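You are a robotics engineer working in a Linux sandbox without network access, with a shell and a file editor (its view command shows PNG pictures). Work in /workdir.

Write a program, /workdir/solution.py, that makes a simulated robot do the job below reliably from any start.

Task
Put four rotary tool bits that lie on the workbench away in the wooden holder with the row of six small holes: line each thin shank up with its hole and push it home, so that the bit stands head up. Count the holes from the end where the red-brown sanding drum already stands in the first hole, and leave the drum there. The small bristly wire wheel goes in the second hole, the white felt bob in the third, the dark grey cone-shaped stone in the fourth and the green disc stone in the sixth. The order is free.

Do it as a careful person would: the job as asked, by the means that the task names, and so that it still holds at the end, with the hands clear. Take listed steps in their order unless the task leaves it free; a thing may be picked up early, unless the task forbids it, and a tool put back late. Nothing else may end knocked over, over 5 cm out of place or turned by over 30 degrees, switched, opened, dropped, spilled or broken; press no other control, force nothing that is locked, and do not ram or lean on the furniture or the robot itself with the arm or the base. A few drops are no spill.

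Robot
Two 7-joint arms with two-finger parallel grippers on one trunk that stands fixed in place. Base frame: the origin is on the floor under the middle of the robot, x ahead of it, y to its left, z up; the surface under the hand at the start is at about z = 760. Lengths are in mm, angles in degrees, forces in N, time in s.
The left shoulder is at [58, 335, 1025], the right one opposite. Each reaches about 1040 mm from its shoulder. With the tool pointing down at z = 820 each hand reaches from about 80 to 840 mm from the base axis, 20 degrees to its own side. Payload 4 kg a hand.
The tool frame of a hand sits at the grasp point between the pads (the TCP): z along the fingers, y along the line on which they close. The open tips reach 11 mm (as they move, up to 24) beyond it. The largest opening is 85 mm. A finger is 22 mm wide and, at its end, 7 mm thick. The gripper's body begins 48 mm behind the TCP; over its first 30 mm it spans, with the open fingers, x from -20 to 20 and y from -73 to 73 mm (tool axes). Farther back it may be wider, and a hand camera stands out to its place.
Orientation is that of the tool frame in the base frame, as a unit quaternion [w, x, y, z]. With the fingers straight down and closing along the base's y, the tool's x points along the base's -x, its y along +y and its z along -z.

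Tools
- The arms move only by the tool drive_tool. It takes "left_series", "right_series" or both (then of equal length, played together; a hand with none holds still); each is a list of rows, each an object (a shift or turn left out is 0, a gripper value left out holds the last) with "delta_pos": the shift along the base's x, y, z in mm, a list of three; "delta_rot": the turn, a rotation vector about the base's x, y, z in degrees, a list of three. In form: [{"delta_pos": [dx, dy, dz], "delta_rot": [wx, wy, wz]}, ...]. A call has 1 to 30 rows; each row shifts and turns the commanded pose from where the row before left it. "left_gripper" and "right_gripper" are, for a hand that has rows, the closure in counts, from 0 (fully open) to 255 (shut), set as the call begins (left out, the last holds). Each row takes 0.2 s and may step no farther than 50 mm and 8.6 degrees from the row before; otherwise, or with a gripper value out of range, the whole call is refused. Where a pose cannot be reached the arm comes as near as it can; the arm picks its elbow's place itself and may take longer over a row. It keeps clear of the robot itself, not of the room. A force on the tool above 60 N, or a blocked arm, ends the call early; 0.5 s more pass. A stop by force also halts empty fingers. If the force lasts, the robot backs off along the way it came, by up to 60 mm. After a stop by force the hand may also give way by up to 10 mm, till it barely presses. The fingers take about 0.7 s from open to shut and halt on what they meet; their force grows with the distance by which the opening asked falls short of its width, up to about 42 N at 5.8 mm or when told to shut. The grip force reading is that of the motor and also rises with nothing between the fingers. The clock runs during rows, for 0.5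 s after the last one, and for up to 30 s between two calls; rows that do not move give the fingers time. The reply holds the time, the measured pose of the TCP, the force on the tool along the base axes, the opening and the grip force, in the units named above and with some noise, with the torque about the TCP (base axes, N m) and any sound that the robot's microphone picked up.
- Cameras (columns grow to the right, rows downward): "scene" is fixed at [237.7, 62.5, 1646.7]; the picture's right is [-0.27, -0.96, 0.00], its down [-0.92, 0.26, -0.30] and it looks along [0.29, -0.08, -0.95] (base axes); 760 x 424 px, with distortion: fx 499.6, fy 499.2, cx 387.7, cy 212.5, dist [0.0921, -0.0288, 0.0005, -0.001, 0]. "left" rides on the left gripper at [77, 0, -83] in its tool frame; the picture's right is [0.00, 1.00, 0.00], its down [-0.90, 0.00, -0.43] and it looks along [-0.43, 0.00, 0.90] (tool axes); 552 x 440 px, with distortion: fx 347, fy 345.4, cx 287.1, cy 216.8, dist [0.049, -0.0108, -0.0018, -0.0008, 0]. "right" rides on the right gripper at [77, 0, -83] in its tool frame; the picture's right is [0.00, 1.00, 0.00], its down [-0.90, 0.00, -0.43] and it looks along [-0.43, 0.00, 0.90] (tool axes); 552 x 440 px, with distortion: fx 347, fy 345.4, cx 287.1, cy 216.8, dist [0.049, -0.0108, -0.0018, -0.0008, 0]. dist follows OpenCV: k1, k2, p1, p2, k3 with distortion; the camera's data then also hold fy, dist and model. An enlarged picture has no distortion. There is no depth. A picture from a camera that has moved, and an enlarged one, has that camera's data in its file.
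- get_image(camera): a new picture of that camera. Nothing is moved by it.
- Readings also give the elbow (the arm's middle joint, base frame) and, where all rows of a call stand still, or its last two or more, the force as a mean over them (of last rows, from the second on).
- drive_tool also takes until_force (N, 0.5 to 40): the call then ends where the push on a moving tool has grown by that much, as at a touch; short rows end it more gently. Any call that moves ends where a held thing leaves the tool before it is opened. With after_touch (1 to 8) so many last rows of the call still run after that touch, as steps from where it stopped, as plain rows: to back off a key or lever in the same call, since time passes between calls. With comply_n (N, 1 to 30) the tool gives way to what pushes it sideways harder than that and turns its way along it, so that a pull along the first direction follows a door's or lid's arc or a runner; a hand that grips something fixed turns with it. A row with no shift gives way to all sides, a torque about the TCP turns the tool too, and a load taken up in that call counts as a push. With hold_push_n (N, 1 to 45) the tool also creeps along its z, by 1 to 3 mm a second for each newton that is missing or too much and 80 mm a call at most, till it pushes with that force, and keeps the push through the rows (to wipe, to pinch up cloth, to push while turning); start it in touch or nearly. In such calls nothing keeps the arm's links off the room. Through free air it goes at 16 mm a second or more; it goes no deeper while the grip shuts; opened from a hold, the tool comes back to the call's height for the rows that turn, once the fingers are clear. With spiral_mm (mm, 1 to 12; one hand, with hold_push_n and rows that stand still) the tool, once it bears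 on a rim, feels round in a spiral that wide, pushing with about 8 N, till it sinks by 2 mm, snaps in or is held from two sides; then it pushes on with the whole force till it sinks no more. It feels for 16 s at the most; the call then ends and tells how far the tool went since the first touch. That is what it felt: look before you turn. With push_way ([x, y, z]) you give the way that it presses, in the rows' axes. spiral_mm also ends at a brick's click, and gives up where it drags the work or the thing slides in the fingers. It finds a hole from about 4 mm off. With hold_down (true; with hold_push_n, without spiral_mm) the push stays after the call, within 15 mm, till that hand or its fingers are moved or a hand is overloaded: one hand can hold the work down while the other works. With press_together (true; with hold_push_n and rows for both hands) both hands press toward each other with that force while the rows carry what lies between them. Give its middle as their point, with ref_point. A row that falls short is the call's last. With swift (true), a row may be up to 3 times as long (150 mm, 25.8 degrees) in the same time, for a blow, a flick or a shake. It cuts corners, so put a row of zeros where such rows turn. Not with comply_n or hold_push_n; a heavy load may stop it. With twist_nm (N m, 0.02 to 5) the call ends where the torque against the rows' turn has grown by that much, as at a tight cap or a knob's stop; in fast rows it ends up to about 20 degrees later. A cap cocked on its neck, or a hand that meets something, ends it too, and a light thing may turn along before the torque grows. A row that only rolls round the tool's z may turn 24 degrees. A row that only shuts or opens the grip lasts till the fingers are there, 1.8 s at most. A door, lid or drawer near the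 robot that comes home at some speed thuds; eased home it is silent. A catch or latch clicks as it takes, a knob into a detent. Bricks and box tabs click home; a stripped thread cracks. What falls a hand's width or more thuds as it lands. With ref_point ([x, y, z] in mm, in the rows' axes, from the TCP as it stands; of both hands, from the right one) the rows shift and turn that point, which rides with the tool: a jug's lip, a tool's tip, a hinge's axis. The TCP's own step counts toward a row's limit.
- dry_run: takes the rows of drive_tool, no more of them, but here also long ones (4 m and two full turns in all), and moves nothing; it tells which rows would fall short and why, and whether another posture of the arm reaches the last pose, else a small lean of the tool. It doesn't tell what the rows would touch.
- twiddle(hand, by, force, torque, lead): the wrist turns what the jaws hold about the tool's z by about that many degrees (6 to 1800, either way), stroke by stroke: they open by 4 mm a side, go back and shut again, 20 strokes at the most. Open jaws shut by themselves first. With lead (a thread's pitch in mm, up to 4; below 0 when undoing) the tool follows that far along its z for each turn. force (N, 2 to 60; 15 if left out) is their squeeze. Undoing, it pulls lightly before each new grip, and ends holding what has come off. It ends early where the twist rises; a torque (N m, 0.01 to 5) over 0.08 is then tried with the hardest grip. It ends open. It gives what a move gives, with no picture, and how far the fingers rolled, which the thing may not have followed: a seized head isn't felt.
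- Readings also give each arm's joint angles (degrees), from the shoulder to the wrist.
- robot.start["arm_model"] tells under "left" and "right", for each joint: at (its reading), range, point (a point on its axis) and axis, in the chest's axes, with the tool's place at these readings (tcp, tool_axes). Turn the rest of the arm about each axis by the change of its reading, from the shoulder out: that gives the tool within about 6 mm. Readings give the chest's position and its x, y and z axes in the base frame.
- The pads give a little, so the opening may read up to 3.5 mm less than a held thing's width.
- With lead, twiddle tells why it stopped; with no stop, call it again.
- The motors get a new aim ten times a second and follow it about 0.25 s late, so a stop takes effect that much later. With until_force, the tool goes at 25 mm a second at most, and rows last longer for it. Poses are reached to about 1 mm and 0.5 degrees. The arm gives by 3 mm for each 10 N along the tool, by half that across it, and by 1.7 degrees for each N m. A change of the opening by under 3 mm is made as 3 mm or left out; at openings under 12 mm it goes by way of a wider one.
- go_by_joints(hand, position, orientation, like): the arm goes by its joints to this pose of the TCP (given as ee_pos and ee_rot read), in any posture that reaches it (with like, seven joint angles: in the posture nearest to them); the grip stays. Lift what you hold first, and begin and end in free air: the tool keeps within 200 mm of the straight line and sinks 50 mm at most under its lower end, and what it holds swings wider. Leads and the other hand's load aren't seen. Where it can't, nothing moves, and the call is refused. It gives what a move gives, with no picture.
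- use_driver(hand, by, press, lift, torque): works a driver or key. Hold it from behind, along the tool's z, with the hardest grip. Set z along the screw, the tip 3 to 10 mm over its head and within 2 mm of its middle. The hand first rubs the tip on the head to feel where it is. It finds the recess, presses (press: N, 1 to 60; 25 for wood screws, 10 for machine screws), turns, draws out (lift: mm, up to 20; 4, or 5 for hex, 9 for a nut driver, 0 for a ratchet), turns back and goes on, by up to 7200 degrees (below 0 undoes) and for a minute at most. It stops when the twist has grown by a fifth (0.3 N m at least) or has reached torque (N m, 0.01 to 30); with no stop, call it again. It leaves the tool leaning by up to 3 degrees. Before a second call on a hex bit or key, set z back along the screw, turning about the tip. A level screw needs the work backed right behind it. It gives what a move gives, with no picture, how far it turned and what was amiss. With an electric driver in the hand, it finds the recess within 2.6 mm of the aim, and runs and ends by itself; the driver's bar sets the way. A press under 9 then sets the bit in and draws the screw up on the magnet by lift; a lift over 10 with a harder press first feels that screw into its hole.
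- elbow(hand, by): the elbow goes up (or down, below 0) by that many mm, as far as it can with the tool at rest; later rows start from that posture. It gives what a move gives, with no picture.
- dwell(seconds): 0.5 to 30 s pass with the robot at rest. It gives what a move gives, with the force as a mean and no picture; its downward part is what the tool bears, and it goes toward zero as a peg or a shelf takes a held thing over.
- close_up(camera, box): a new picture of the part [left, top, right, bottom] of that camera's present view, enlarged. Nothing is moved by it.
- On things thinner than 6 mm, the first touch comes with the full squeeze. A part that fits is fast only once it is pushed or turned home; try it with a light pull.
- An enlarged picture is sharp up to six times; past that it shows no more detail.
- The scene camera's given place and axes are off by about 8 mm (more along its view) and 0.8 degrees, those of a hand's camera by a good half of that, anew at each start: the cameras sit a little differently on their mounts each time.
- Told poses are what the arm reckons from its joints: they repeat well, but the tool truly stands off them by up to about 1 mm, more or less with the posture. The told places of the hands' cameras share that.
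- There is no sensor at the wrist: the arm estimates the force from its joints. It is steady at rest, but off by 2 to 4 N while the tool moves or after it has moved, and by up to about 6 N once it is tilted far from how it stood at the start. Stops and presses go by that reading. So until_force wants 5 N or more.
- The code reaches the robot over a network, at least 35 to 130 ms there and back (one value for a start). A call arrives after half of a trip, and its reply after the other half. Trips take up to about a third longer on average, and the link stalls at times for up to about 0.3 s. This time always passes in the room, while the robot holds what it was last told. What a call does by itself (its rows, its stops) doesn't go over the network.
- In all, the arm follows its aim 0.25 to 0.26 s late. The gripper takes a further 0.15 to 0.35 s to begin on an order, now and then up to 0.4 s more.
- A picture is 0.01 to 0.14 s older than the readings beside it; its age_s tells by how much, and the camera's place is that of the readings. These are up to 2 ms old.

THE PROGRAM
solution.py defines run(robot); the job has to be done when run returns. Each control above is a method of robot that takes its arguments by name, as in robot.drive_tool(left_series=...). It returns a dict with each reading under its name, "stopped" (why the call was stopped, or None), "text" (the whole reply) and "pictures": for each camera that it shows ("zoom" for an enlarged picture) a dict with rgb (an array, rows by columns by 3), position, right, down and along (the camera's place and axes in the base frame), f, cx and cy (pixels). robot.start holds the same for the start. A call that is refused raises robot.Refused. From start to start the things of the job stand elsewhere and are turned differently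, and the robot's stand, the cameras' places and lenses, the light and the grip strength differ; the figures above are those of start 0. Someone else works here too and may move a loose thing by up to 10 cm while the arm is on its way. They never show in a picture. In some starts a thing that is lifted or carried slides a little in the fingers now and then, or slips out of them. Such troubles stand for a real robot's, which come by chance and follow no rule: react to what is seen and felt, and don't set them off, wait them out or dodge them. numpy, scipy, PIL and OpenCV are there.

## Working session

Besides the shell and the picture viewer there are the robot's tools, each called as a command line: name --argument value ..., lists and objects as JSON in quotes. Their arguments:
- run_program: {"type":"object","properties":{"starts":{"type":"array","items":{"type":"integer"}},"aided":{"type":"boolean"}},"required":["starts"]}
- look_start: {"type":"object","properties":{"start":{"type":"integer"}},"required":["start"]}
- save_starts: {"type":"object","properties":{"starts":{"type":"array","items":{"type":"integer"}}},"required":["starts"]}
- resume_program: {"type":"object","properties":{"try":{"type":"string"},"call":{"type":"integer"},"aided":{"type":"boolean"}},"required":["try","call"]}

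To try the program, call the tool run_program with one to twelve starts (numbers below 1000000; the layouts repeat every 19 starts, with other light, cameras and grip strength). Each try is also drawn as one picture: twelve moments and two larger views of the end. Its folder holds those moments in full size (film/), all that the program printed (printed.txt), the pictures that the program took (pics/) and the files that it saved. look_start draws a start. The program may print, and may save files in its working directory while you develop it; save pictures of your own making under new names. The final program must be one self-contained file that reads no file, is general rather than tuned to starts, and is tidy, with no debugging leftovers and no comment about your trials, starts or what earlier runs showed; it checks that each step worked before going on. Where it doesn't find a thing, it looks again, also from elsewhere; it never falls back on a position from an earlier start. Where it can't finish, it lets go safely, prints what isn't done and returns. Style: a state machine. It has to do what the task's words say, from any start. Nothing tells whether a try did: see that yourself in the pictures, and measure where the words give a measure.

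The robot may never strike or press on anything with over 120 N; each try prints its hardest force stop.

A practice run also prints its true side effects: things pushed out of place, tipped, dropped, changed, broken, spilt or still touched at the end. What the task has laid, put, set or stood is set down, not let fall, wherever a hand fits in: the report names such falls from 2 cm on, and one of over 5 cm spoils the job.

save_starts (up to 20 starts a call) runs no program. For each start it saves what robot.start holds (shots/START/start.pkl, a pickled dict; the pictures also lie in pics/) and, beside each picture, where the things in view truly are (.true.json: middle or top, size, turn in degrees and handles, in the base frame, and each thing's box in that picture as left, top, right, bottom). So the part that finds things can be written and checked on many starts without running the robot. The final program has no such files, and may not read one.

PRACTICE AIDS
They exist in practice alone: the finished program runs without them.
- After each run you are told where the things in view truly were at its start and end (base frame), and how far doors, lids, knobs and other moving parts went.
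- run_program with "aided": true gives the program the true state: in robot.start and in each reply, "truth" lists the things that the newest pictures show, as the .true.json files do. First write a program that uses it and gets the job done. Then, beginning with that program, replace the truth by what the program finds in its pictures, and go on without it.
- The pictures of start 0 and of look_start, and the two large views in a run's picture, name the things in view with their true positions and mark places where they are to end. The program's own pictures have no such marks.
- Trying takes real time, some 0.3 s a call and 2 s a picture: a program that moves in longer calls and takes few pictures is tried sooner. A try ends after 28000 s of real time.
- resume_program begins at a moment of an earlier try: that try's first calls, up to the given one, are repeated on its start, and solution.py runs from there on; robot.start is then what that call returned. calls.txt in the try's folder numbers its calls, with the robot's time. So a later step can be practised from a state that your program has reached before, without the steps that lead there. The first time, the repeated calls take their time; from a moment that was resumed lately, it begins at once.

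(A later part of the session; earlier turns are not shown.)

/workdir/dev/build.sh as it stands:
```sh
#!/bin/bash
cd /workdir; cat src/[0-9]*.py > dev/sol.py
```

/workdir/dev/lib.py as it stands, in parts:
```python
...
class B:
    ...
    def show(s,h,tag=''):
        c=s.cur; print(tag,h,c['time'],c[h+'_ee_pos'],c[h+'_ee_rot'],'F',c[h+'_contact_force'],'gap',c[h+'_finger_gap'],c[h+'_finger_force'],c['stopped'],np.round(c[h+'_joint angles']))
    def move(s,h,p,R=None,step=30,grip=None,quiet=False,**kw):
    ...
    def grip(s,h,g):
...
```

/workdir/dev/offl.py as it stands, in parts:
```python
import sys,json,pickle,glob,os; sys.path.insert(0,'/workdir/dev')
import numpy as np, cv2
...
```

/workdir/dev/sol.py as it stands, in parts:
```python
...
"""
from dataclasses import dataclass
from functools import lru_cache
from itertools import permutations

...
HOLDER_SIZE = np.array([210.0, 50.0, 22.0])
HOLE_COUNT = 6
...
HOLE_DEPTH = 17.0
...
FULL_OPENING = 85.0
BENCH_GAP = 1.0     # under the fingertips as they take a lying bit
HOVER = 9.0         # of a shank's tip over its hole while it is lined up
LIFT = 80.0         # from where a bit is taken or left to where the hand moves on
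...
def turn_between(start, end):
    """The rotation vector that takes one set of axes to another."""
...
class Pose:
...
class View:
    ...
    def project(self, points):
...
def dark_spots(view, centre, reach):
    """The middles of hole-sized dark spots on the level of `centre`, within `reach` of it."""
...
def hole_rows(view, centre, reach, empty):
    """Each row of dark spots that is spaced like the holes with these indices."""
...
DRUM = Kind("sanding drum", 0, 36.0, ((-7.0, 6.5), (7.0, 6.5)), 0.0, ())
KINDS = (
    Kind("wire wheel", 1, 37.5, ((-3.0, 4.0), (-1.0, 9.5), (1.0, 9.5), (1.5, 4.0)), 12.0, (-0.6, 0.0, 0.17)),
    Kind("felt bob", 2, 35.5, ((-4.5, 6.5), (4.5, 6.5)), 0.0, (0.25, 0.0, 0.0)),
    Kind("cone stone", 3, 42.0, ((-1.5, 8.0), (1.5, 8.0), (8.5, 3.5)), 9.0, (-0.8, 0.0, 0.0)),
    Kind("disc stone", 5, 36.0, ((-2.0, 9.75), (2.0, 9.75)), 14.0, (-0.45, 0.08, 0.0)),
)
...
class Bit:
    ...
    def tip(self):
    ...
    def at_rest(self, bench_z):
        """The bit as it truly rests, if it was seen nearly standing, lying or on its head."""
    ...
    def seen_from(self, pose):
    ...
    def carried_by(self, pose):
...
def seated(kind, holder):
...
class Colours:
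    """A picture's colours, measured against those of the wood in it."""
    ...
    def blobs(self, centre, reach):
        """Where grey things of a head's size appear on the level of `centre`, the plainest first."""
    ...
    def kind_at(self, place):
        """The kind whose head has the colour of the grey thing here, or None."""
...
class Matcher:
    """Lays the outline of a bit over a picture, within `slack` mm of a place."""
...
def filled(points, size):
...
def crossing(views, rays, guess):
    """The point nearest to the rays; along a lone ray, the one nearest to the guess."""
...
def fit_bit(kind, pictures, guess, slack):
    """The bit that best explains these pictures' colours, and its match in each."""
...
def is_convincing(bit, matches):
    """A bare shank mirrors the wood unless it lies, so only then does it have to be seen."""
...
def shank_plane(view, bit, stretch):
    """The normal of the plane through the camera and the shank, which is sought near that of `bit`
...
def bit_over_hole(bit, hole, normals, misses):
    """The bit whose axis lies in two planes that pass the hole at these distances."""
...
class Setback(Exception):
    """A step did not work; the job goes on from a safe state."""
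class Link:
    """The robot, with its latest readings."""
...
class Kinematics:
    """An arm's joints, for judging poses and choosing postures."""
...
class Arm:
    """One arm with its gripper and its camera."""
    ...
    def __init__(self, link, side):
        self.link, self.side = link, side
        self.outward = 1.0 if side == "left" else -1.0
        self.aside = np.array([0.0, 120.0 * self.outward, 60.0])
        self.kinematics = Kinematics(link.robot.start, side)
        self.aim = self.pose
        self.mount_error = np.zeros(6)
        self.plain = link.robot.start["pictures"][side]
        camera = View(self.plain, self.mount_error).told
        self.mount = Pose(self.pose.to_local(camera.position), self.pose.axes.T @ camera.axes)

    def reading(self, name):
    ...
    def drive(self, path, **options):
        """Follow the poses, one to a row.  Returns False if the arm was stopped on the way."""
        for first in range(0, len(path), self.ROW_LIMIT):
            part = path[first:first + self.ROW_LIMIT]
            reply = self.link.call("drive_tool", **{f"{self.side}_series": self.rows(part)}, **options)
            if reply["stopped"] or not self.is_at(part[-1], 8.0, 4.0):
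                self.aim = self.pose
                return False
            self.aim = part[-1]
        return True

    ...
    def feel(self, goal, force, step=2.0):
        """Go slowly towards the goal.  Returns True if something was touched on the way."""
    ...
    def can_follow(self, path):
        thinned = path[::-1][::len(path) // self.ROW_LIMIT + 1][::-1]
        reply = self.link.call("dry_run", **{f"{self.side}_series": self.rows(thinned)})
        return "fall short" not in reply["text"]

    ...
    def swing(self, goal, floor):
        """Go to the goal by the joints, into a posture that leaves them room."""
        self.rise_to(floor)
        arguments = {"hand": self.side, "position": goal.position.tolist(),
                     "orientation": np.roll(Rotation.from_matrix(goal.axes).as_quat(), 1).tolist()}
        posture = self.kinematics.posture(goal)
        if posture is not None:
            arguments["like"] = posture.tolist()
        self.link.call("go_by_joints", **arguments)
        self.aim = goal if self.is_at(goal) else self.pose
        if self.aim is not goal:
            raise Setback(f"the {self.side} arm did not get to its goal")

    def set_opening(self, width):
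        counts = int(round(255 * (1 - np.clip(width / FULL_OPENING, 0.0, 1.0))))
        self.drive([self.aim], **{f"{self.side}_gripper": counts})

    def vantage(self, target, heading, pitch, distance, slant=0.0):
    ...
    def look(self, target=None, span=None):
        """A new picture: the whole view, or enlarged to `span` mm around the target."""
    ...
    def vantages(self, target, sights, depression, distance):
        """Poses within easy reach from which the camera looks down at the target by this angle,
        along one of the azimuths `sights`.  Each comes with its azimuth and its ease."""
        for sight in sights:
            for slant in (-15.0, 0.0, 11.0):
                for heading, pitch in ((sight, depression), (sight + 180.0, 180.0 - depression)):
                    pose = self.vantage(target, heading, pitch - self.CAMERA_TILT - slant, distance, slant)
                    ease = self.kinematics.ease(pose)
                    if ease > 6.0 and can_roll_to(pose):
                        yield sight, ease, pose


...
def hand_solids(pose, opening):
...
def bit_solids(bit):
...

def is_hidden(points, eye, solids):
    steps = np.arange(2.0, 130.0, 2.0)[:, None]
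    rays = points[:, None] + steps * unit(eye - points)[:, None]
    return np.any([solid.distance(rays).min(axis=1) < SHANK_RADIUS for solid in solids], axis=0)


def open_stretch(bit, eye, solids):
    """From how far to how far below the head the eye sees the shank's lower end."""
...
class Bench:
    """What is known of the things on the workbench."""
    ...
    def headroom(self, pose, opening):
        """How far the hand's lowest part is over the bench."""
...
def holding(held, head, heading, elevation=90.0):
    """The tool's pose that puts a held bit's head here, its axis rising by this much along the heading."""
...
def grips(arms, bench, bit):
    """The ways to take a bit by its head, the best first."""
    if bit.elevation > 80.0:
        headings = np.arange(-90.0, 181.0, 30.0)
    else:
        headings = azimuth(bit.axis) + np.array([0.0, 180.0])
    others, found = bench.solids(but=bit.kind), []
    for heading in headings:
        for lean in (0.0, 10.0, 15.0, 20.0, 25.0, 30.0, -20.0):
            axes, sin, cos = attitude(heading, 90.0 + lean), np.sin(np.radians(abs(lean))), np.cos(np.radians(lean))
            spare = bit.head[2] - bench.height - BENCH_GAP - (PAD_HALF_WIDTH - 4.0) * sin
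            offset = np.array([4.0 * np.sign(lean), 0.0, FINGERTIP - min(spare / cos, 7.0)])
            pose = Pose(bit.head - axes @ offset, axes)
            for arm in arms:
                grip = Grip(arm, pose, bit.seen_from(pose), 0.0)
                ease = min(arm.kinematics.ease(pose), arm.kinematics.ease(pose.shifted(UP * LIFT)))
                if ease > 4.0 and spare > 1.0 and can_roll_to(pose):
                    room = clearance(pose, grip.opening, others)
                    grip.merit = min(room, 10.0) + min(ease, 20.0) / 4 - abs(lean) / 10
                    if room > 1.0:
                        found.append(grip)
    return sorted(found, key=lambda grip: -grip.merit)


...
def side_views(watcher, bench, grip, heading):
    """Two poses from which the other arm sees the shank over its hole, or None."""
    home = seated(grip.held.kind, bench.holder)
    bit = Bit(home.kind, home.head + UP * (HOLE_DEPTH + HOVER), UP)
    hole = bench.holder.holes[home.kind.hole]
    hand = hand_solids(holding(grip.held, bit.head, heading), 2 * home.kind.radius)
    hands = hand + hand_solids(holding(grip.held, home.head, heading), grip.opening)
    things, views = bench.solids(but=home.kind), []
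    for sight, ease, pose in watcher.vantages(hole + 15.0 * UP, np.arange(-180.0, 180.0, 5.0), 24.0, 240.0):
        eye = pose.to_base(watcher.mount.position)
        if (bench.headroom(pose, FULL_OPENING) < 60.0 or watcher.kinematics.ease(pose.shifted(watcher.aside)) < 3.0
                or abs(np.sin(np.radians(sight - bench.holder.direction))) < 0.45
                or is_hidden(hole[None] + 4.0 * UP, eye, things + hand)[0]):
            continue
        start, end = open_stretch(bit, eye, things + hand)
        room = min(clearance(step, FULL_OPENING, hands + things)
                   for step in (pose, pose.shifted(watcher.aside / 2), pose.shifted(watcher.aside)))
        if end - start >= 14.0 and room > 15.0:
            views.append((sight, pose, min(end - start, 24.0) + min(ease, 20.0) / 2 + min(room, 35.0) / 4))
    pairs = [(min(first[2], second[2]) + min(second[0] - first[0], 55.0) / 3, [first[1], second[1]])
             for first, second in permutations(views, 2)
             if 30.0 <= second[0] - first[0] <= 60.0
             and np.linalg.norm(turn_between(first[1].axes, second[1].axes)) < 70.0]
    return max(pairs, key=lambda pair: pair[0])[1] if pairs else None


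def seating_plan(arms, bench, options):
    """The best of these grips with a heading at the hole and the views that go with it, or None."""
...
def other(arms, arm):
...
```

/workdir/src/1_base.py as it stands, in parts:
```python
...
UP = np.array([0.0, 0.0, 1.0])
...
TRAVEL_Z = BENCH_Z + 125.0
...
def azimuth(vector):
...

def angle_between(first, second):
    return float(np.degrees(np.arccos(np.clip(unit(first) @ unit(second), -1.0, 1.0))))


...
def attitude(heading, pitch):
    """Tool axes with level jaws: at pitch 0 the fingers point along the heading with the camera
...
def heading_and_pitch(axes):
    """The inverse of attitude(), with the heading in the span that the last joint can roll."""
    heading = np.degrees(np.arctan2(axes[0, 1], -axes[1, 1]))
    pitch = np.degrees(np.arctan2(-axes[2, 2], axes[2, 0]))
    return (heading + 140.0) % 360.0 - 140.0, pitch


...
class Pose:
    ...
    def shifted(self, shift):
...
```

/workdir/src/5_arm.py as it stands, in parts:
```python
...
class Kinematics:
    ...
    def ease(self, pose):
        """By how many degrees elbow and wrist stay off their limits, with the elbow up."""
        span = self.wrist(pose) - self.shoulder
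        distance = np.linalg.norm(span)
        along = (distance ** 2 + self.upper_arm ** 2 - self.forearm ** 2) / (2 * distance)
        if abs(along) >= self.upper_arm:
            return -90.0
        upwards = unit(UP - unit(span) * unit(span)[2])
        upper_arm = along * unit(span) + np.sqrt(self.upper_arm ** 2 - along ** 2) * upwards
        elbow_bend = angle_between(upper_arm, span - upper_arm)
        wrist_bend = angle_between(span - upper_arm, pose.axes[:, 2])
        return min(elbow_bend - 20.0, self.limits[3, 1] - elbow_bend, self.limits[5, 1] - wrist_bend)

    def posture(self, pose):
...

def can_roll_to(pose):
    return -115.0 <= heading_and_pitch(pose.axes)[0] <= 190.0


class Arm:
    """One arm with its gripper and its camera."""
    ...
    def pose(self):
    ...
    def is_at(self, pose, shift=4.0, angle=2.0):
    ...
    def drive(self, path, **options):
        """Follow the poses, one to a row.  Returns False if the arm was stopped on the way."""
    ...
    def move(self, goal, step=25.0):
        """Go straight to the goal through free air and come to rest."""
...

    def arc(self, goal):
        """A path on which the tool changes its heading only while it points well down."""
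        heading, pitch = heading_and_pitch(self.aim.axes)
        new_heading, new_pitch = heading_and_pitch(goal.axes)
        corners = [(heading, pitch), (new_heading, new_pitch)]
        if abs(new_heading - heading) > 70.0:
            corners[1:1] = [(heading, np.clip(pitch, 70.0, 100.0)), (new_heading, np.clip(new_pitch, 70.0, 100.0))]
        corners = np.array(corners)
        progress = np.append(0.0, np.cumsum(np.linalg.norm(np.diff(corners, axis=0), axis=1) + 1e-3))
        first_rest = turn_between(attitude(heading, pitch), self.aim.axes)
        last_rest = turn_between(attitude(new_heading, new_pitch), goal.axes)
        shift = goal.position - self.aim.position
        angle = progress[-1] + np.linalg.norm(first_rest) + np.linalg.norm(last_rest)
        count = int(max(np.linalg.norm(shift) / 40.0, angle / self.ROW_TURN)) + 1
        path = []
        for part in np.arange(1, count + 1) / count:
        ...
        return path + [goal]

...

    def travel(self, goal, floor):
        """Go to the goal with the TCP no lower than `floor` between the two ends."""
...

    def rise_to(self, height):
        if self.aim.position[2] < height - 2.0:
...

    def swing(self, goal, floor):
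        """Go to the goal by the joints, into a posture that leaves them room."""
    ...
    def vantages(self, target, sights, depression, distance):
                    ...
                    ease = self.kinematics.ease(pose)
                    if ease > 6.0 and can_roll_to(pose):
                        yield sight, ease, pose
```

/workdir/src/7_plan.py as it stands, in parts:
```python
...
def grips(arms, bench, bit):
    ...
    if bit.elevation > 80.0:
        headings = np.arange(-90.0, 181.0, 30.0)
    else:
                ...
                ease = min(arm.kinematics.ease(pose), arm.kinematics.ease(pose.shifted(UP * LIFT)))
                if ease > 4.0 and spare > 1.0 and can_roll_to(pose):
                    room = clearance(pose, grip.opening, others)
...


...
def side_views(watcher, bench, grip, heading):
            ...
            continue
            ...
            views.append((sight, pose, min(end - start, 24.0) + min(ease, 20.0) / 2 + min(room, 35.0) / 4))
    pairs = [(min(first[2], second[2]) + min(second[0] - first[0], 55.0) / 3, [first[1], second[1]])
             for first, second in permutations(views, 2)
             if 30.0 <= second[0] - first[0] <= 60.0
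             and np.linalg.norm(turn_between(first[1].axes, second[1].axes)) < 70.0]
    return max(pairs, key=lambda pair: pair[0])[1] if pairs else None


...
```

```bash
cd /workdir && python - <<'E'
p='/workdir/src/5_arm.py'; s=open(p).read()
s=s.replace('''def can_roll_to(pose):
    return -115.0 <= heading_and_pitch(pose.axes)[0] <= 190.0


''','')
s=s.replace("if ease > 6.0 and can_roll_to(pose):","if ease > 6.0:")
s=s.replace('''        elbow_bend = angle_between(upper_arm, span - upper_arm)
        wrist_bend = angle_between(span - upper_arm, pose.axes[:, 2])
        return min(elbow_bend - 20.0, self.limits[3, 1] - elbow_bend, self.limits[5, 1] - wrist_bend)
''','''        forearm = span - upper_arm
        elbow_bend, wrist_bend = angle_between(upper_arm, forearm), angle_between(forearm, pose.axes[:, 2])
        roll = abs(azimuth(forearm @ pose.axes)) - 2 * max(0.0, 40.0 - wrist_bend)
        return min(elbow_bend - 20.0, *(self.limits[[3, 5, 6], 1] - [elbow_bend, wrist_bend, roll]))
''')
s=s.replace('''    def arc(self, goal):
        """A path on which the tool changes its heading only while it points well down."""
        heading, pitch = heading_and_pitch(self.aim.axes)
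        new_heading, new_pitch = heading_and_pitch(goal.axes)
''','''    def arc(self, goal, long_way):
        """A path on which the tool changes its heading only while it points well down."""
        heading, pitch = heading_and_pitch(self.aim.axes)
        new_heading, new_pitch = heading_and_pitch(goal.axes)
        change = wrapped(new_heading - heading)
        new_heading = heading + change - long_way * np.copysign(360.0, change)
''')
a=s.index("    def travel("); b=s.index("    def rise_to(")
s=s[:a]+'''    def travel(self, goal, floor=TRAVEL_Z):
        """Go to the goal with the TCP no lower than `floor` between the two ends."""
        over_goal = goal.shifted(UP * max(0.0, floor - goal.position[2]))
        self.rise_to(floor)
        path = next(filter(self.can_follow, (self.arc(over_goal, long_way) for long_way in (False, True))), None)
        if path is None or not self.drive(path):
            self.swing(goal.shifted(UP * max(0.0, floor + 70.0 - goal.position[2])), floor + 70.0)
        if not self.is_at(goal):
            self.move(goal)

'''+s[b:]
open(p,'w').write(s)
p='/workdir/src/1_base.py'; s=open(p).read()
s=s.replace('''    """The inverse of attitude(), with the heading in the span that the last joint can roll."""
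    heading = np.degrees(np.arctan2(axes[0, 1], -axes[1, 1]))
    pitch = np.degrees(np.arctan2(-axes[2, 2], axes[2, 0]))
    return (heading + 140.0) % 360.0 - 140.0, pitch
''','''    """The inverse of attitude()."""
    return np.degrees(np.arctan2([axes[0, 1], -axes[2, 2]], [-axes[1, 1], axes[2, 0]]))
''')
s=s.replace('''def angle_between(''','''def wrapped(angle):
    return (angle + 180.0) % 360.0 - 180.0


def angle_between(''')
open(p,'w').write(s)
p='/workdir/src/7_plan.py'; s=open(p).read()
s=s.replace(" and can_roll_to(pose)","").replace("np.arange(-90.0, 181.0, 30.0)","np.arange(-180.0, 180.0, 30.0)")
s=s.replace('''    pairs = [(min(first[2], second[2]) + min(second[0] - first[0], 55.0) / 3, [first[1], second[1]])
             for first, second in permutations(views, 2)
             if 30.0 <= second[0] - first[0] <= 60.0
''','''    pairs = [(min(first[2], second[2]) + min(wrapped(second[0] - first[0]), 55.0) / 3, [first[1], second[1]])
             for first, second in permutations(views, 2)
             if 30.0 <= wrapped(second[0] - first[0]) <= 60.0
''')
open(p,'w').write(s)
E
cd dev; bash build.sh; python t7.py | sed 's/  */ /g' | awk '/wire/ || $1==0 || $1==10 || /NO/'
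```

```text
0 wire wheel left [-180. 90.] [-0. 0. 17.] ins [90. 90.] room 13.7 [([-175.0, 120.0], 60, 48), ([-120.0, 146.0], 37, 33)] 0.9s
0 felt bob right [-90. 115.] [ 4. -0. 21.2] ins [90. 25.] room 3.7 [([120.0, 146.0], 32, 43), ([170.0, 120.0], 25, 22)] 0.9s
0 cone stone right [ 0. 100.] [ 4. 0. 17.99] ins [90. 19.] room 8.9 [([120.0, 146.0], 31, 40), ([155.0, 120.0], 26, 25)] 0.8s
0 disc stone right [ 0. 100.] [ 4. 0. 17.] ins [90. 24.] room 2.6 [([120.0, 146.0], 30, 36), ([150.0, 130.0], 23, 20)] 0.8s
1 wire wheel left [-150. 90.] [-0. 0. 17.] ins [90. 90.] room 13.7 [([-120.0, 146.0], 22, 24), ([-60.0, 120.0], 21, 23)] 1.0s
2 wire wheel left [-180. 90.] [-0. 0. 17.] ins [90. 90.] room 13.7 [([-175.0, 120.0], 56, 41), ([-120.0, 146.0], 33, 32)] 0.9s
3 wire wheel left [-30. 100.] [ 4. -0. 17.] ins [ 90. 100.] room 12.6 [([-175.0, 120.0], 59, 42), ([-120.0, 146.0], 28, 24)] 0.8s
4 wire wheel left [-180. 90.] [-0. 0. 17.] ins [90. 90.] room 13.7 [([-120.0, 146.0], 22, 24), ([-60.0, 120.0], 21, 23)] 1.1s
5 wire wheel left [-120. 90.] [-0. -0. 17.] ins [90. 90.] room 13.7 [([-175.0, 120.0], 59, 41), ([-120.0, 146.0], 28, 24)] 0.8s
6 wire wheel left [-150. 90.] [-0. 0. 17.] ins [90. 90.] room 13.7 [([-120.0, 146.0], 24, 23), ([-60.0, 120.0], 16, 22)] 1.0s
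7 wire wheel left [-150. 90.] [-0. 0. 17.] ins [90. 90.] room 13.7 [([-120.0, 146.0], 24, 23), ([-60.0, 120.0], 15, 22)] 1.0s
8 wire wheel left [-120. 90.] [-0. -0. 17.] ins [90. 90.] room 13.7 [([-175.0, 120.0], 59, 41), ([-120.0, 146.0], 27, 23)] 0.8s
9 wire wheel right [-180. 90.] [-0. 0. 17.] ins [90. 90.] room 13.7 [([140.0, 120.0], 11, 16), ([-175.0, 120.0], 20, 12)] 0.9s
10 wire wheel right [-180. 90.] [-0. 0. 17.] ins [90. 90.] room 13.7 [([140.0, 120.0], 11, 15), ([-175.0, 120.0], 21, 12)] 0.9s
10 felt bob right [-90. 115.] [ 4. -0. 21.2] ins [90. 25.] room 3.7 [([60.0, 130.0], 30, 16), ([120.0, 120.0], 23, 28)] 0.8s
10 cone stone right [ 0. 100.] [ 4. 0. 17.99] ins [100. 19.] room 8.9 [([60.0, 130.0], 31, 19), ([120.0, 120.0], 24, 27)] 0.8s
10 disc stone right [ 0. 100.] [ 4. 0. 17.] ins [100. 24.] room 2.6 [([60.0, 146.0], 22, 10), ([120.0, 130.0], 20, 22)] 0.8s
11 wire wheel left [-180. 90.] [-0. 0. 17.] ins [90. 90.] room 13.7 [([-175.0, 120.0], 59, 42), ([-120.0, 146.0], 28, 24)] 0.9s
12 wire wheel left [-150. 90.] [-0. 0. 17.] ins [90. 90.] room 13.7 [([-175.0, 120.0], 47, 35), ([-120.0, 146.0], 31, 33)] 0.9s
13 wire wheel left [-180. 90.] [-0. 0. 17.] ins [90. 90.] room 13.7 [([-120.0, 146.0], 24, 23), ([-60.0, 120.0], 15, 21)] 1.1s
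14 wire wheel left [-150. 90.] [-0. 0. 17.] ins [90. 90.] room 13.7 [([-175.0, 120.0], 56, 41), ([-120.0, 146.0], 33, 33)] 0.9s
15 wire wheel left [-150. 90.] [-0. 0. 17.] ins [90. 90.] room 13.7 [([-175.0, 120.0], 48, 35), ([-120.0, 146.0], 31, 33)] 0.9s
16 wire wheel left [-150. 90.] [-0. 0. 17.] ins [90. 90.] room 13.7 [([-120.0, 130.0], 25, 22), ([-60.0, 146.0], 24, 14)] 1.0s
17 wire wheel left [-150. 90.] [-0. 0. 17.] ins [90. 90.] room 13.7 [([-120.0, 130.0], 29, 24), ([-60.0, 146.0], 23, 17)] 1.0s
18 wire wheel left [-120. 90.] [-0. -0. 17.] ins [90. 90.] room 13.7 [([-120.0, 130.0], 29, 23), ([-60.0, 146.0], 24, 17)] 0.8s
```

```bash
cd /workdir && python - <<'E'
p='/workdir/src/7_plan.py'; s=open(p).read()
s=s.replace("- abs(lean) / 10\n","- abs(lean) / 10 - abs(wrapped(heading)) / 100\n")
s=s.replace('''    hands = hand + hand_solids(holding(grip.held, home.head, heading), grip.opening)
''','''    hands = [solid for rise in (0.0, LIFT / 2, LIFT)
             for solid in hand_solids(holding(grip.held, home.head + rise * UP, heading), grip.opening)]
''')
open(p,'w').write(s)
p='/workdir/src/5_arm.py'; s=open(p).read()
s=s.replace('''    def rise_to(''','''    def park(self):
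        if not self.is_at(self.parking):
            self.travel(self.parking)

    def rise_to(''')
s=s.replace("        self.kinematics = Kinematics(link","        self.parking = Pose(np.array([430.0, 430.0 * self.outward, 1010.0]), attitude(-20.0 * self.outward, 75.0))\n        self.kinematics = Kinematics(link")
s=s.replace('''        self.drive([self.aim], **{f"{self.side}_gripper": counts})
''','''        if counts != self.counts:
            self.drive([self.aim], **{f"{self.side}_gripper": counts})
            self.counts = counts
''').replace("        self.aim = self.pose\n        self.mount_error","        self.aim, self.counts = self.pose, None\n        self.mount_error")
s=s.replace('''Each comes with its azimuth and its ease."""''','''Each comes with its azimuth and its ease."""''')
open(p,'w').write(s)
E
cat > src/8_eyes.py <<'E'


# ---------------------------------------------------------------------------- looking

class Eyes:
    """Looks for things with the hand cameras and notes them on the bench."""

    STATIONS = ((520.0, -60.0), (450.0, 270.0), (480.0, -400.0), (660.0, 150.0), (480.0, 500.0), (380.0, 0.0))
    ALL_ROUND = np.arange(-180.0, 180.0, 30.0)
    TOWARDS_BENCH = np.arange(-90.0, 91.0, 30.0)

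    def __init__(self, arms, bench):
        self.arms, self.bench = arms, bench

    def go_to_see(self, target, sights, depression, distance, arms=None):
        """Bring a free hand's camera to look at the target; returns its arm."""
        options = [(min(ease, 25.0) - np.linalg.norm(turn_between(arm.aim.axes, pose.axes)) / 10
                    - np.linalg.norm(pose.position - arm.aim.position) / 40, arm, pose)
                   for arm in arms or self.arms if arm.opening > FULL_OPENING - 5.0
                   for _, ease, pose in arm.vantages(target, sights, depression, distance)
                   if self.bench.headroom(pose, FULL_OPENING) > 70.0]
        if not options:
            raise Setback(f"no camera gets a view of {np.round(target)}")
        _, arm, pose = max(options, key=lambda option: option[0])
        other(self.arms, arm).park()
        arm.travel(pose)
        return arm

    def overviews(self, first=None):
        """Views from above, over the given place and then all over the bench: (arm, middle, reach)."""
        places = [(np.array([x, y, self.bench.height]), 390.0) for x, y in self.STATIONS]
        for place, distance in [(first, 230.0)] * (first is not None) + places:
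            try:
                arm = self.go_to_see(place, self.ALL_ROUND if place is first else [0.0], 88.0, distance)
            except Setback as setback:
                print(setback)
                continue
            yield arm, place, 0.8 * distance

    def find_holder(self):
        last = self.bench.holder
        for arm, middle, reach in self.overviews(None if last is None else last.middle):
            top = np.append(middle[:2], self.bench.height + HOLDER_SIZE[2])
            holder = find_holder(arm.look(), top, reach, self.bench.heads)
            if holder is not None:
                self.bench.holder = holder
                return
        raise Setback("the holder was not found")

    def calibrate(self):
        """Measure the holder and both cameras' mounts by looking at the holes from several sides."""
        empty = [index for index in range(HOLE_COUNT) if index not in self.bench.heads]
        holes, sightings = self.bench.holder.holes[empty], []
        middle = holes.mean(axis=0)
        for arm in sorted(self.arms, key=lambda arm: arm.is_at(arm.parking)):
            for sight, depression in ((-70.0, 55.0), (0.0, 88.0), (0.0, 55.0), (70.0, 55.0), (150.0, 65.0)):
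                sights = arm.outward * sight + np.array([0.0, -20.0, 20.0])
                if next(arm.vantages(middle, sights, depression, 230.0), None) is None:
                    continue
                view = self.go_to_see(middle, sights, depression, 230.0, [arm]).look(middle, 170.0)
                row = min(hole_rows(view, middle, 100.0, empty), key=lambda row: np.abs(row - holes).max(), default=None)
                if row is not None and np.abs(row - holes).max() < 30.0:
                    sightings += [(arm.side, view, index, view.project(spot)) for index, spot in zip(empty, row)]
        if min(sum(side == arm.side for side, *_ in sightings) for arm in self.arms) < 2 * len(empty):
            raise Setback("the holes were not seen from enough sides")
        holder, errors, miss = calibrate(sightings, self.bench.holder)
        if miss > 3.0:
            raise Setback("the views of the holder do not agree")
        self.bench.holder, self.bench.height = holder, holder.bench_z
        for arm in self.arms:
            arm.mount_error = errors[arm.side]

    def bits_in_view(self, arm, middle, reach, wanted):
        """Each wanted bit that the camera sees, the nearest to the middle first, with its picture."""
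        colours = Colours(arm.look())
        places = colours.blobs(np.append(middle[:2], self.bench.height + 20.0), reach)
        decoys = hand_solids(arm.pose, arm.opening) + bit_solids(seated(DRUM, self.bench.holder))
        for place in sorted(places, key=lambda place: np.linalg.norm(place - middle)):
            if is_hidden(place[None], colours.view.camera.position, decoys, 400.0)[0]:
                continue
            enlarged = Colours(arm.look(place, 110.0))
            kind = enlarged.kind_at(place)
            if kind in wanted:
                bit, matches = fit_bit(kind, [enlarged], place, 6.0)
                if matches[0].sharpness > 0.5:
                    yield bit, enlarged

    def survey(self):
        """Note roughly where the loose bits are."""
        self.bench.loose.clear()
        wanted = [kind for kind in KINDS if kind not in self.bench.filled]
        for arm, middle, reach in self.overviews():
            for bit, _ in self.bits_in_view(arm, middle, reach, wanted):
                self.bench.loose[bit.kind] = bit
                wanted.remove(bit.kind)
            if not wanted:
                return

    def locate(self, kind):
        """Measure a bit from two sides, where it was last or else anywhere on the bench."""
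        last = self.bench.loose.pop(kind, None)
        for arm, middle, reach in self.overviews(None if last is None else last.head):
            sightings = self.bits_in_view(arm, middle, reach, [kind])
            for rough, picture in list(sightings) if last is None or middle is not last.head else islice(sightings, 1):
                bit = self.measure(rough, picture)
                if bit is not None:
                    self.bench.loose[kind] = bit
                    return bit
        raise Setback(f"the {kind.name} was not found")

    def measure(self, rough, picture):
        sight = rough.head - picture.view.camera.position
        if np.linalg.norm(sight) > 260.0 or angle_between(sight, -UP) > 12.0:
            picture = Colours(self.go_to_see(rough.head, self.ALL_ROUND, 88.0, 210.0).look(rough.head, 130.0))
            rough, _ = fit_bit(rough.kind, [picture], rough.head, 18.0)
        for sights in (self.TOWARDS_BENCH[2:5], self.TOWARDS_BENCH[:2], self.TOWARDS_BENCH[5:]):
            try:
                arm = self.go_to_see(rough.head, sights, 55.0, 210.0)
            except Setback:
                continue
            slanted = Colours(arm.look(rough.head, 110.0))
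            bit, matches = fit_bit(rough.kind, [picture, slanted], rough.head, 16.0)
            if is_convincing(bit, matches) and bit.kind in (picture.kind_at(bit.head), slanted.kind_at(bit.head)):
                return bit.at_rest(self.bench.height)
        return None

    @staticmethod
    def offset(arm, bit):
        """How far to the side the bit appears from where it was measured; None if it is not there."""
        colours = Colours(arm.look(bit.head, 100.0))
        match = Matcher(colours, bit.head, 8.0).match(bit.kind, bit.axis)
        shift = crossing([colours.view], [match.ray], bit.head) - bit.head
        return shift * [1.0, 1.0, 0.0] if match.sharpness > 0.5 and np.linalg.norm(shift) < 5.0 else None

    @staticmethod
    def hole(view, place):
        """Where a hole appears that is expected at this place; None if it does not."""
        spots = dark_spots(view, place, 8.0)
        return min(spots, key=lambda spot: np.linalg.norm(spot - place), default=None)
E
cat > src/9_job.py <<'E'


# ---------------------------------------------------------------------------- the job

class Job:
    """The state machine.  Each state does one step, checks it and returns the next state."""

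    TRIES_PER_BIT = 8
    SETBACK_LIMIT = 40
    TOUCH = 6.0
    PUSH = 14.0

    def __init__(self, robot):
        link = Link(robot)
        self.arms = [Arm(link, "left"), Arm(link, "right")]
        self.bench = Bench()
        self.eyes = Eyes(self.arms, self.bench)
        self.calibrated = False
        self.tries = Counter()
        self.kind = self.grip = self.heading = self.views = None

    def run(self):
        state, setbacks = self.prepare, 0
        while state is not None:
            try:
                state = state()
            except Setback as setback:
                print(f"{state.__name__}: {setback}")
                setbacks += 1
                state = self.recover if setbacks < self.SETBACK_LIMIT else None

    def prepare(self):
        for arm in self.arms:
            arm.set_opening(FULL_OPENING)
        self.eyes.find_holder()
        self.eyes.calibrate()
        self.calibrated = True
        self.eyes.survey()
        return self.choose

    def choose(self):
        left = [kind for kind in KINDS if kind not in self.bench.filled and self.tries[kind] < self.TRIES_PER_BIT]
        if not left:
            return self.finish
        self.kind = left[0]
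        return self.find

    def find(self):
        self.tries[self.kind] += 1
        bit = self.eyes.locate(self.kind)
        miss = bit.head - seated(self.kind, self.bench.holder).head
        if np.linalg.norm(miss[:2]) < 6.0 and abs(miss[2]) < 3.5:
            print(f"the {self.kind.name} stands in hole {self.kind.hole + 1}")
            self.bench.filled.append(self.kind)
            del self.bench.loose[self.kind]
            return self.choose
        plan = seating_plan(self.arms, self.bench, grips(self.arms, self.bench, bit))
        if plan is None:
            raise Setback("no plan")
        self.grip, self.heading, self.views = plan
        return self.take

    def take(self):
        arm, bit = self.grip.arm, self.bench.loose[self.kind]
        other(self.arms, arm).park()
        arm.travel(self.grip.pose.shifted(UP * LIFT))
        shift = self.eyes.offset(arm, bit)
        if shift is None:
            raise Setback(f"the {self.kind.name} is not where it was")
        goal = self.grip.pose.shifted(shift)
        arm.set_opening(self.grip.opening)
        arm.move(goal.shifted(UP * 45.0))
        low = self.bench.headroom(goal, self.grip.opening) < BENCH_GAP + 2.5
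        if arm.feel(goal.shifted(UP * 5.0), self.TOUCH, 4.0):
            raise Setback("the fingers met something on their way down")
        if arm.feel(goal.shifted(UP * (-4.0 if low else 0.0)), self.TOUCH, 1.0):
            arm.move(Pose(np.append(goal.position[:2], arm.pose.position[2] + BENCH_GAP), goal.axes))
        arm.set_opening(0.0)
        if abs(arm.opening - (2 * self.kind.radius - 1.5)) > 4.0:
            arm.set_opening(self.grip.opening)
            raise Setback(f"the fingers did not close on the {self.kind.name}'s head")
        arm.move(arm.aim.shifted(30.0 * (bit.axis if bit.elevation > 45.0 else UP)), 8.0)
        return self.carry

    def check_grip(self):
        if self.grip.arm.opening < self.kind.radius:
            self.bench.loose[self.kind] = self.grip.held.carried_by(self.grip.arm.pose)
            raise Setback(f"the {self.kind.name} slipped out of the fingers")

    def over_hole(self, height):
        """The pose in which the held bit stands upright with its tip this high over its hole."""
        head = self.bench.holder.holes[self.kind.hole] + UP * (self.kind.reach + height)
        return holding(self.grip.held, head, self.heading)

    def tip_height(self):
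        return self.grip.held.carried_by(self.grip.arm.pose).tip[2] - self.bench.holder.first_hole[2]

    def carry(self):
        arm, watcher = self.grip.arm, other(self.arms, self.grip.arm)
        self.check_grip()
        arm.travel(self.over_hole(LIFT - HOLE_DEPTH))
        self.check_grip()
        watcher.travel(self.views[0].shifted(watcher.aside))
        watcher.move(self.views[0])
        hole = self.bench.holder.holes[self.kind.hole]
        if self.eyes.hole(watcher.look(hole, 60.0), hole) is None:
            raise Setback("the holder is not where it was")
        arm.feel(self.over_hole(HOVER), self.TOUCH, 5.0)
        arm.move(self.over_hole(HOVER))
        return self.line_up

    def line_up(self):
        arm, watcher = self.grip.arm, other(self.arms, self.grip.arm)
        hole = self.bench.holder.holes[self.kind.hole]
        for _ in range(4):
            self.check_grip()
            bit, normals, misses = self.grip.held.carried_by(arm.pose), [], []
            for pose in self.views:
                if not watcher.is_at(pose):
                    watcher.move(pose)
                view = watcher.look(hole + UP * (HOVER + self.kind.reach) / 2, 65.0)
                stretch = open_stretch(bit, view.camera.position, hand_solids(arm.pose, arm.opening))
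                normal, plainness = shank_plane(view, bit, stretch)
                spot = self.eyes.hole(view, hole)
                print("  view", stretch, plainness, None if spot is None else spot - hole)
                if spot is None or plainness < 0.1:
                    raise Setback("shank and hole were not both seen")
                normals.append(normal)
                misses.append(normal @ (view.camera.position - spot))
            self.views.reverse()
            seen = bit_over_hole(bit, hole, normals, misses)
            print("  seen", seen.head - bit.head, seen.tip - hole, angle_between(seen.axis, UP))
            self.grip.held = seen.seen_from(arm.pose)
            arm.move(self.over_hole(HOVER))
            if angle_between(seen.axis, UP) < 0.6 and np.linalg.norm((seen.tip - hole)[:2]) < 0.8:
                break
        return self.push_home

    def push_home(self):
        arm, hole = self.grip.arm, self.bench.holder.holes[self.kind.hole]
        lag = np.zeros(3)
        for height in (6.0, 4.0, 2.5):
            arm.move(self.over_hole(height).shifted(lag), 2.0)
            error = (hole - self.grip.held.carried_by(arm.pose).tip) * [1.0, 1.0, 0.0]
            lag += 0.7 * error
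            print("  at", height, error)
        touched = arm.feel(self.over_hole(-HOLE_DEPTH - 5.0).shifted(lag), self.TOUCH, 1.5)
        print("  touched", touched, self.tip_height(), self.grip.held.carried_by(arm.pose).tip - hole, arm.reading("contact_force"))
        if self.tip_height() > -4.0:
            arm.move(self.over_hole(HOVER), 5.0)
            raise Setback("the shank met the rim")
        touched = arm.feel(self.over_hole(-HOLE_DEPTH - 8.0).shifted(lag), self.PUSH, 1.0)
        print("  pushed", touched, self.tip_height(), arm.reading("contact_force"))
        return self.let_go

    def let_go(self):
        arm, watcher = self.grip.arm, other(self.arms, self.grip.arm)
        arm.set_opening(self.grip.opening)
        self.bench.loose[self.kind] = seated(self.kind, self.bench.holder)
        arm.move(arm.aim.shifted(-35.0 * arm.aim.axes[:, 2]), 8.0)
        watcher.look(self.bench.loose[self.kind].head, 80.0)
        watcher.move(watcher.aim.shifted(watcher.aside))
        watcher.park()
        arm.rise_to(TRAVEL_Z)
        arm.set_opening(FULL_OPENING)
        self.grip = None
        return self.find

    def recover(self):
        return None

    def finish(self):
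        for arm in self.arms:
            arm.park()


def run(robot):
    Job(robot).run()
E
python - <<'E'
p='/workdir/src/1_base.py'; s=open(p).read()
s=s.replace("from dataclasses","from collections import Counter\nfrom dataclasses").replace("import permutations","import islice, permutations")
open(p,'w').write(s)
p='/workdir/src/6_room.py'; s=open(p).read()
s=s.replace('''def is_hidden(points, eye, solids):
    steps = np.arange(2.0, 130.0, 2.0)[:, None]
''','''def is_hidden(points, eye, solids, reach=130.0):
    """Whether a solid within `reach` of each point lies between it and the eye."""
    steps = np.arange(2.0, min(reach, np.linalg.norm(eye - points, axis=1).min() - 30.0), 2.0)[:, None]
''')
open(p,'w').write(s)
E
bash dev/build.sh
cat > dev/wrap.py <<'E'
"""dev logging around sol"""
import sys,pickle,time; sys.path.insert(0,'/workdir/dev')
import sol
from sol import *
np.set_printoptions(precision=2,suppress=True,linewidth=200)
LOG=open('log.txt','w'); REC=[]; N=[0]; T={}
def log(*a): print(*a,file=LOG,flush=True)
_print=print
def both(*a): log('##',*a); _print(*a)
sol.print=both
_call=Link.call
def call(self,control,**kw):
    N[0]+=1
    r=_call(self,control,**kw)
    for t in r.get('truth',[]): T[t['name']]=t
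    if control in('drive_tool','go_by_joints'):
        side=kw.get('hand') or ('left' if 'left_series' in kw else 'right')
        opt={k:v for k,v in kw.items() if not k.endswith('series') and k not in('position','orientation','like')}
        ax=Rotation.from_quat(np.roll(r[side+'_ee_rot'],-1)).as_matrix()
        log(N[0],'t%.1f'%r['time'],control[:5],side[0],len(kw.get(side+'_series',[])),opt,np.array(r[side+'_ee_pos']),np.round(heading_and_pitch(ax)),'gap',r[side+'_finger_gap'],'F',np.array(r[side+'_contact_force']),'J',np.round(r[side+'_joint angles']).astype(int),r['stopped'] or '', 'SOUND '+r['text'][r['text'].lower().find('sound'):][:80] if 'sound' in r['text'].lower() else '')
    elif control=='dry_run':
        if 'fall short' in r['text']: log(N[0],'dry',r['text'][:200].replace('\n',' '))
    else: log(N[0],control,kw)
    return r
Link.call=call
_fit=sol.fit_bit
def fit(kind,pics,guess,slack):
    b,m=_fit(kind,pics,guess,slack); log('  fit',kind.name,len(pics),b.head,'az %.0f el %.0f'%(azimuth(b.axis),b.elevation),[('%.2f %.2f'%(x.sharpness,x.shank)) for x in m]); return b,m
sol.fit_bit=fit
_sp=sol.shank_plane
def sp(view,bit,stretch):
    r=_sp(view,bit,stretch); REC.append(dict(n=N[0],rgb=view.rgb.astype(np.uint8),cam=(view.camera.position,view.camera.axes),f=view.focal,mid=view.middle,kind=bit.kind.hole,head=bit.head,axis=bit.axis,stretch=stretch,res=r)); pickle.dump(REC,open('shank.pkl','wb')); return r
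sol.shank_plane=sp
_cal=sol.calibrate
def cal(s,h):
    r=_cal(s,h); log('  cal',len(s),r); return r
sol.calibrate=cal
_m=Matcher.match
_off=Eyes.offset
def off(arm,bit):
    ms=[]
    def m(self,k,a): r=_m(self,k,a); ms.append(r); return r
    Matcher.match=m; r=_off(arm,bit); Matcher.match=_m
    log('  offset',r,'%.2f %.2f'%(ms[0].sharpness,ms[0].shank)); return r
Eyes.offset=staticmethod(off)
E
cat > solution.py <<'E'
import sys; sys.path.insert(0,'/workdir/dev')
import wrap
from sol import run
E
```

```text
(no output)
```

run_program --starts '[0]' --aided true

```text
start 0: the program ran to its end; ended at 211 s after 163 calls; force stops 0; side effects: bit wire is still touched; picture: runs/012_start0/film.png
truly, at the start (base frame, mm): wire brush wheel middle [463.0, 25.0, 779.0], turned -126.0 degrees; bit holder second hole top [640.0, 148.0, 765.0], turned -90.0 degrees; felt polishing bob middle [520.0, 120.0, 766.0], turned 0.0 degrees; bit holder third hole top [640.0, 116.0, 765.0], turned -90.0 degrees; cone grinding stone middle [555.0, 0.0, 765.0], turned -90.0 degrees; bit holder fourth hole top [640.0, 84.0, 765.0], turned -90.0 degrees; disc grinding stone middle [598.0, -120.0, 766.0], turned -90.0 degrees; bit holder sixth hole top [640.0, 20.0, 765.0], turned -90.0 degrees; sanding drum middle [640.0, 180.0, 786.0], turned -90.0 degrees; bit holder middle [640.0, 100.0, 771.0], turned -90.0 degrees; engraving burr middle [529.0, -400.0, 762.0], turned -90.0 degrees; wood scrap middle [705.0, -220.0, 769.0], turned -70.0 degrees; drill bit middle [571.0, -410.0, 761.0], turned -90.0 degrees; pine offcut middle [710.0, -360.0, 769.0], turned -87.0 degrees; pencil middle [480.0, -500.0, 764.0], turned -90.0 degrees; depth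 guide thumb screw middle [839.0, -102.0, 819.0], turned to 0.0 degrees (shut 0.0, open 180.0)
truly, at the end (base frame, mm): wire brush wheel middle [640.0, 148.0, 814.0], turned 114.0 degrees; bit holder second hole top [640.0, 148.0, 765.0], turned -90.0 degrees; felt polishing bob middle [520.0, 120.0, 766.0], turned 0.0 degrees; bit holder third hole top [640.0, 116.0, 765.0], turned -90.0 degrees; cone grinding stone middle [555.0, 0.0, 765.0], turned -90.0 degrees; bit holder fourth hole top [640.0, 84.0, 765.0], turned -90.0 degrees; disc grinding stone middle [598.0, -120.0, 766.0], turned -90.0 degrees; bit holder sixth hole top [640.0, 20.0, 765.0], turned -90.0 degrees; sanding drum middle [640.0, 180.0, 786.0], turned -90.0 degrees; bit holder middle [640.0, 100.0, 771.0], turned -90.0 degrees; rotary tool speed dial middle [804.0, 39.0, 816.0], turned to 120.0 degrees (shut 0.0, open 180.0); rotary tool power switch middle [812.0, 6.0, 815.0], slid to 0.0 (shut 0.0, open 13.0); rotary tool middle [813.0, 3.0, 786.0], turned -166.0 degrees; depth guide thumb screw middle [839.0, -102.0, 819.0], turned to 0.0 degrees (shut 0.0, open 180.0); depth guide middle [839.0, -100.0, 789.0], turned -166.0 degrees; rotary tool cord middle [776.0, 447.0, 767.0]
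truly, parts that move: depth guide thumb screw turns from 0 (shut) to 180 (open) degrees: 0 at the start, 0 to 0 on the way, 0 at the end; rotary tool power switch slides from 0 (shut) to 13 (open) mm: 0 at the start, 0 to 0 on the way, 0 at the end; rotary tool speed dial turns from 0 (shut) to 180 (open) degrees: 120 at the start, 120 to 120 on the way, 120 at the end; shaft lock button slides from 0 (shut) to 3 (open) mm: -0 at the start, -0 to -0 on the way, -0 at the end; g clamp screw bar turns from 0 (shut) to -200 (open) degrees: 0 at the start, 0 to 0 on the way, 0 at the end; g clamp pad slides from -39 (shut) to 39 (open) mm: 0 at the start, 0 to 0 on the way, 0 at the end
  view (np.float64(14.0), np.float64(35.0)) 0.5561824440956116 [ 0.58 -0.19 -0.  ]
  view (np.float64(7.0), np.float64(35.0)) 0.6137207746505737 [-0.59 -0.1   0.  ]
  seen [ 1.62 -3.05 -0.03] [ 3.58 -3.73  8.23] 1.1091720630334114
  view (np.float64(7.0), np.float64(35.0)) 0.6114089488983154 [-0.54 -0.04 -0.  ]
  view (np.float64(15.0), np.float64(35.0)) 0.5446755290031433 [ 0.29 -0.44 -0.  ]
  seen [-0.48 -0.39 -0.01] [ 2.41 -1.17  8.76] 0.5462955884497335
  view (np.float64(14.0), np.float64(35.0)) 0.5635557174682617 [ 0.16 -0.48  0.  ]
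  view (np.float64(7.0), np.float64(35.0)) 0.6006845235824585 [-0.76 -0.18  0.  ]
  seen [ 0.2   0.09 -0.  ] [ 2.96 -0.55  8.47] 0.23649123167762823
  view (np.float64(7.0), np.float64(35.0)) 0.6020364761352539 [-0.76 -0.23  0.  ]
  view (np.float64(15.0), np.float64(35.0)) 0.5902324914932251 [ 0.22 -0.44 -0.  ]
  seen [-0.12 -0.2   0.  ] [ 2.86 -0.71  8.48] 0.17621320315447894
  at 6.0 [-2.88  1.24 -0.  ]
  at 4.0 [-0.56 -0.29 -0.  ]
  at 2.5 [-0.46  0.71 -0.  ]
  touched False -18.217705318745516 [  0.64  -0.39 -18.22] [1.0, 0.0, 6.1]
  pushed False -18.32482018478447 [-0.9, 0.8, 10.8]
  view (np.float64(14.0), np.float64(35.0)) 0.46297308802604675 [ 0.55 -0.2  -0.  ]
  view (np.float64(7.0), np.float64(35.0)) 0.5974767208099365 [-0.39  0.27 -0.  ]
  seen [ 1.86 -2.71  0.12] [ 7.2  -5.93 11.28] 4.225559634973296
  view (np.float64(7.0), np.float64(35.0)) 0.5712447166442871 [-0.63  0.29 -0.  ]
  view (np.float64(13.0), np.float64(35.0)) 0.5601593852043152 [ 0.08 -0.24  0.  ]
  seen [ 0.34  0.71 -0.01] [ 2.49 -3.36 11.5 ] 0.5998233146148365
  view (np.float64(13.0), np.float64(35.0)) 0.5698115825653076 [ 0.13 -0.26  0.  ]
  view (np.float64(7.0), np.float64(35.0)) 0.5737133622169495 [-0.83  0.06  0.  ]
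  seen [ 0.39  0.01 -0.  ] [ 2.95 -2.99 11.68] 0.503075154311964
  view (np.float64(7.0), np.float64(35.0)) 0.5839024782180786 [-0.81 -0.03 -0.  ]
  view (np.float64(13.0), np.float64(35.0)) 0.5744739174842834 [ 0.34 -0.18 -0.  ]
  seen [-0.24 -0.48  0.  ] [ 3.   -3.53 11.49] 0.10906150143148327
  at 6.0 [-2.92  3.36 -0.  ]
  at 4.0 [-0.9   0.73 -0.  ]
  at 2.5 [ 0.38  0.35 -0.  ]
  touched True -3.8057397003805136 [-0.1  -0.83 -3.81] [-0.6, -1.4, 2.3]
push_home: the shank met the rim
```

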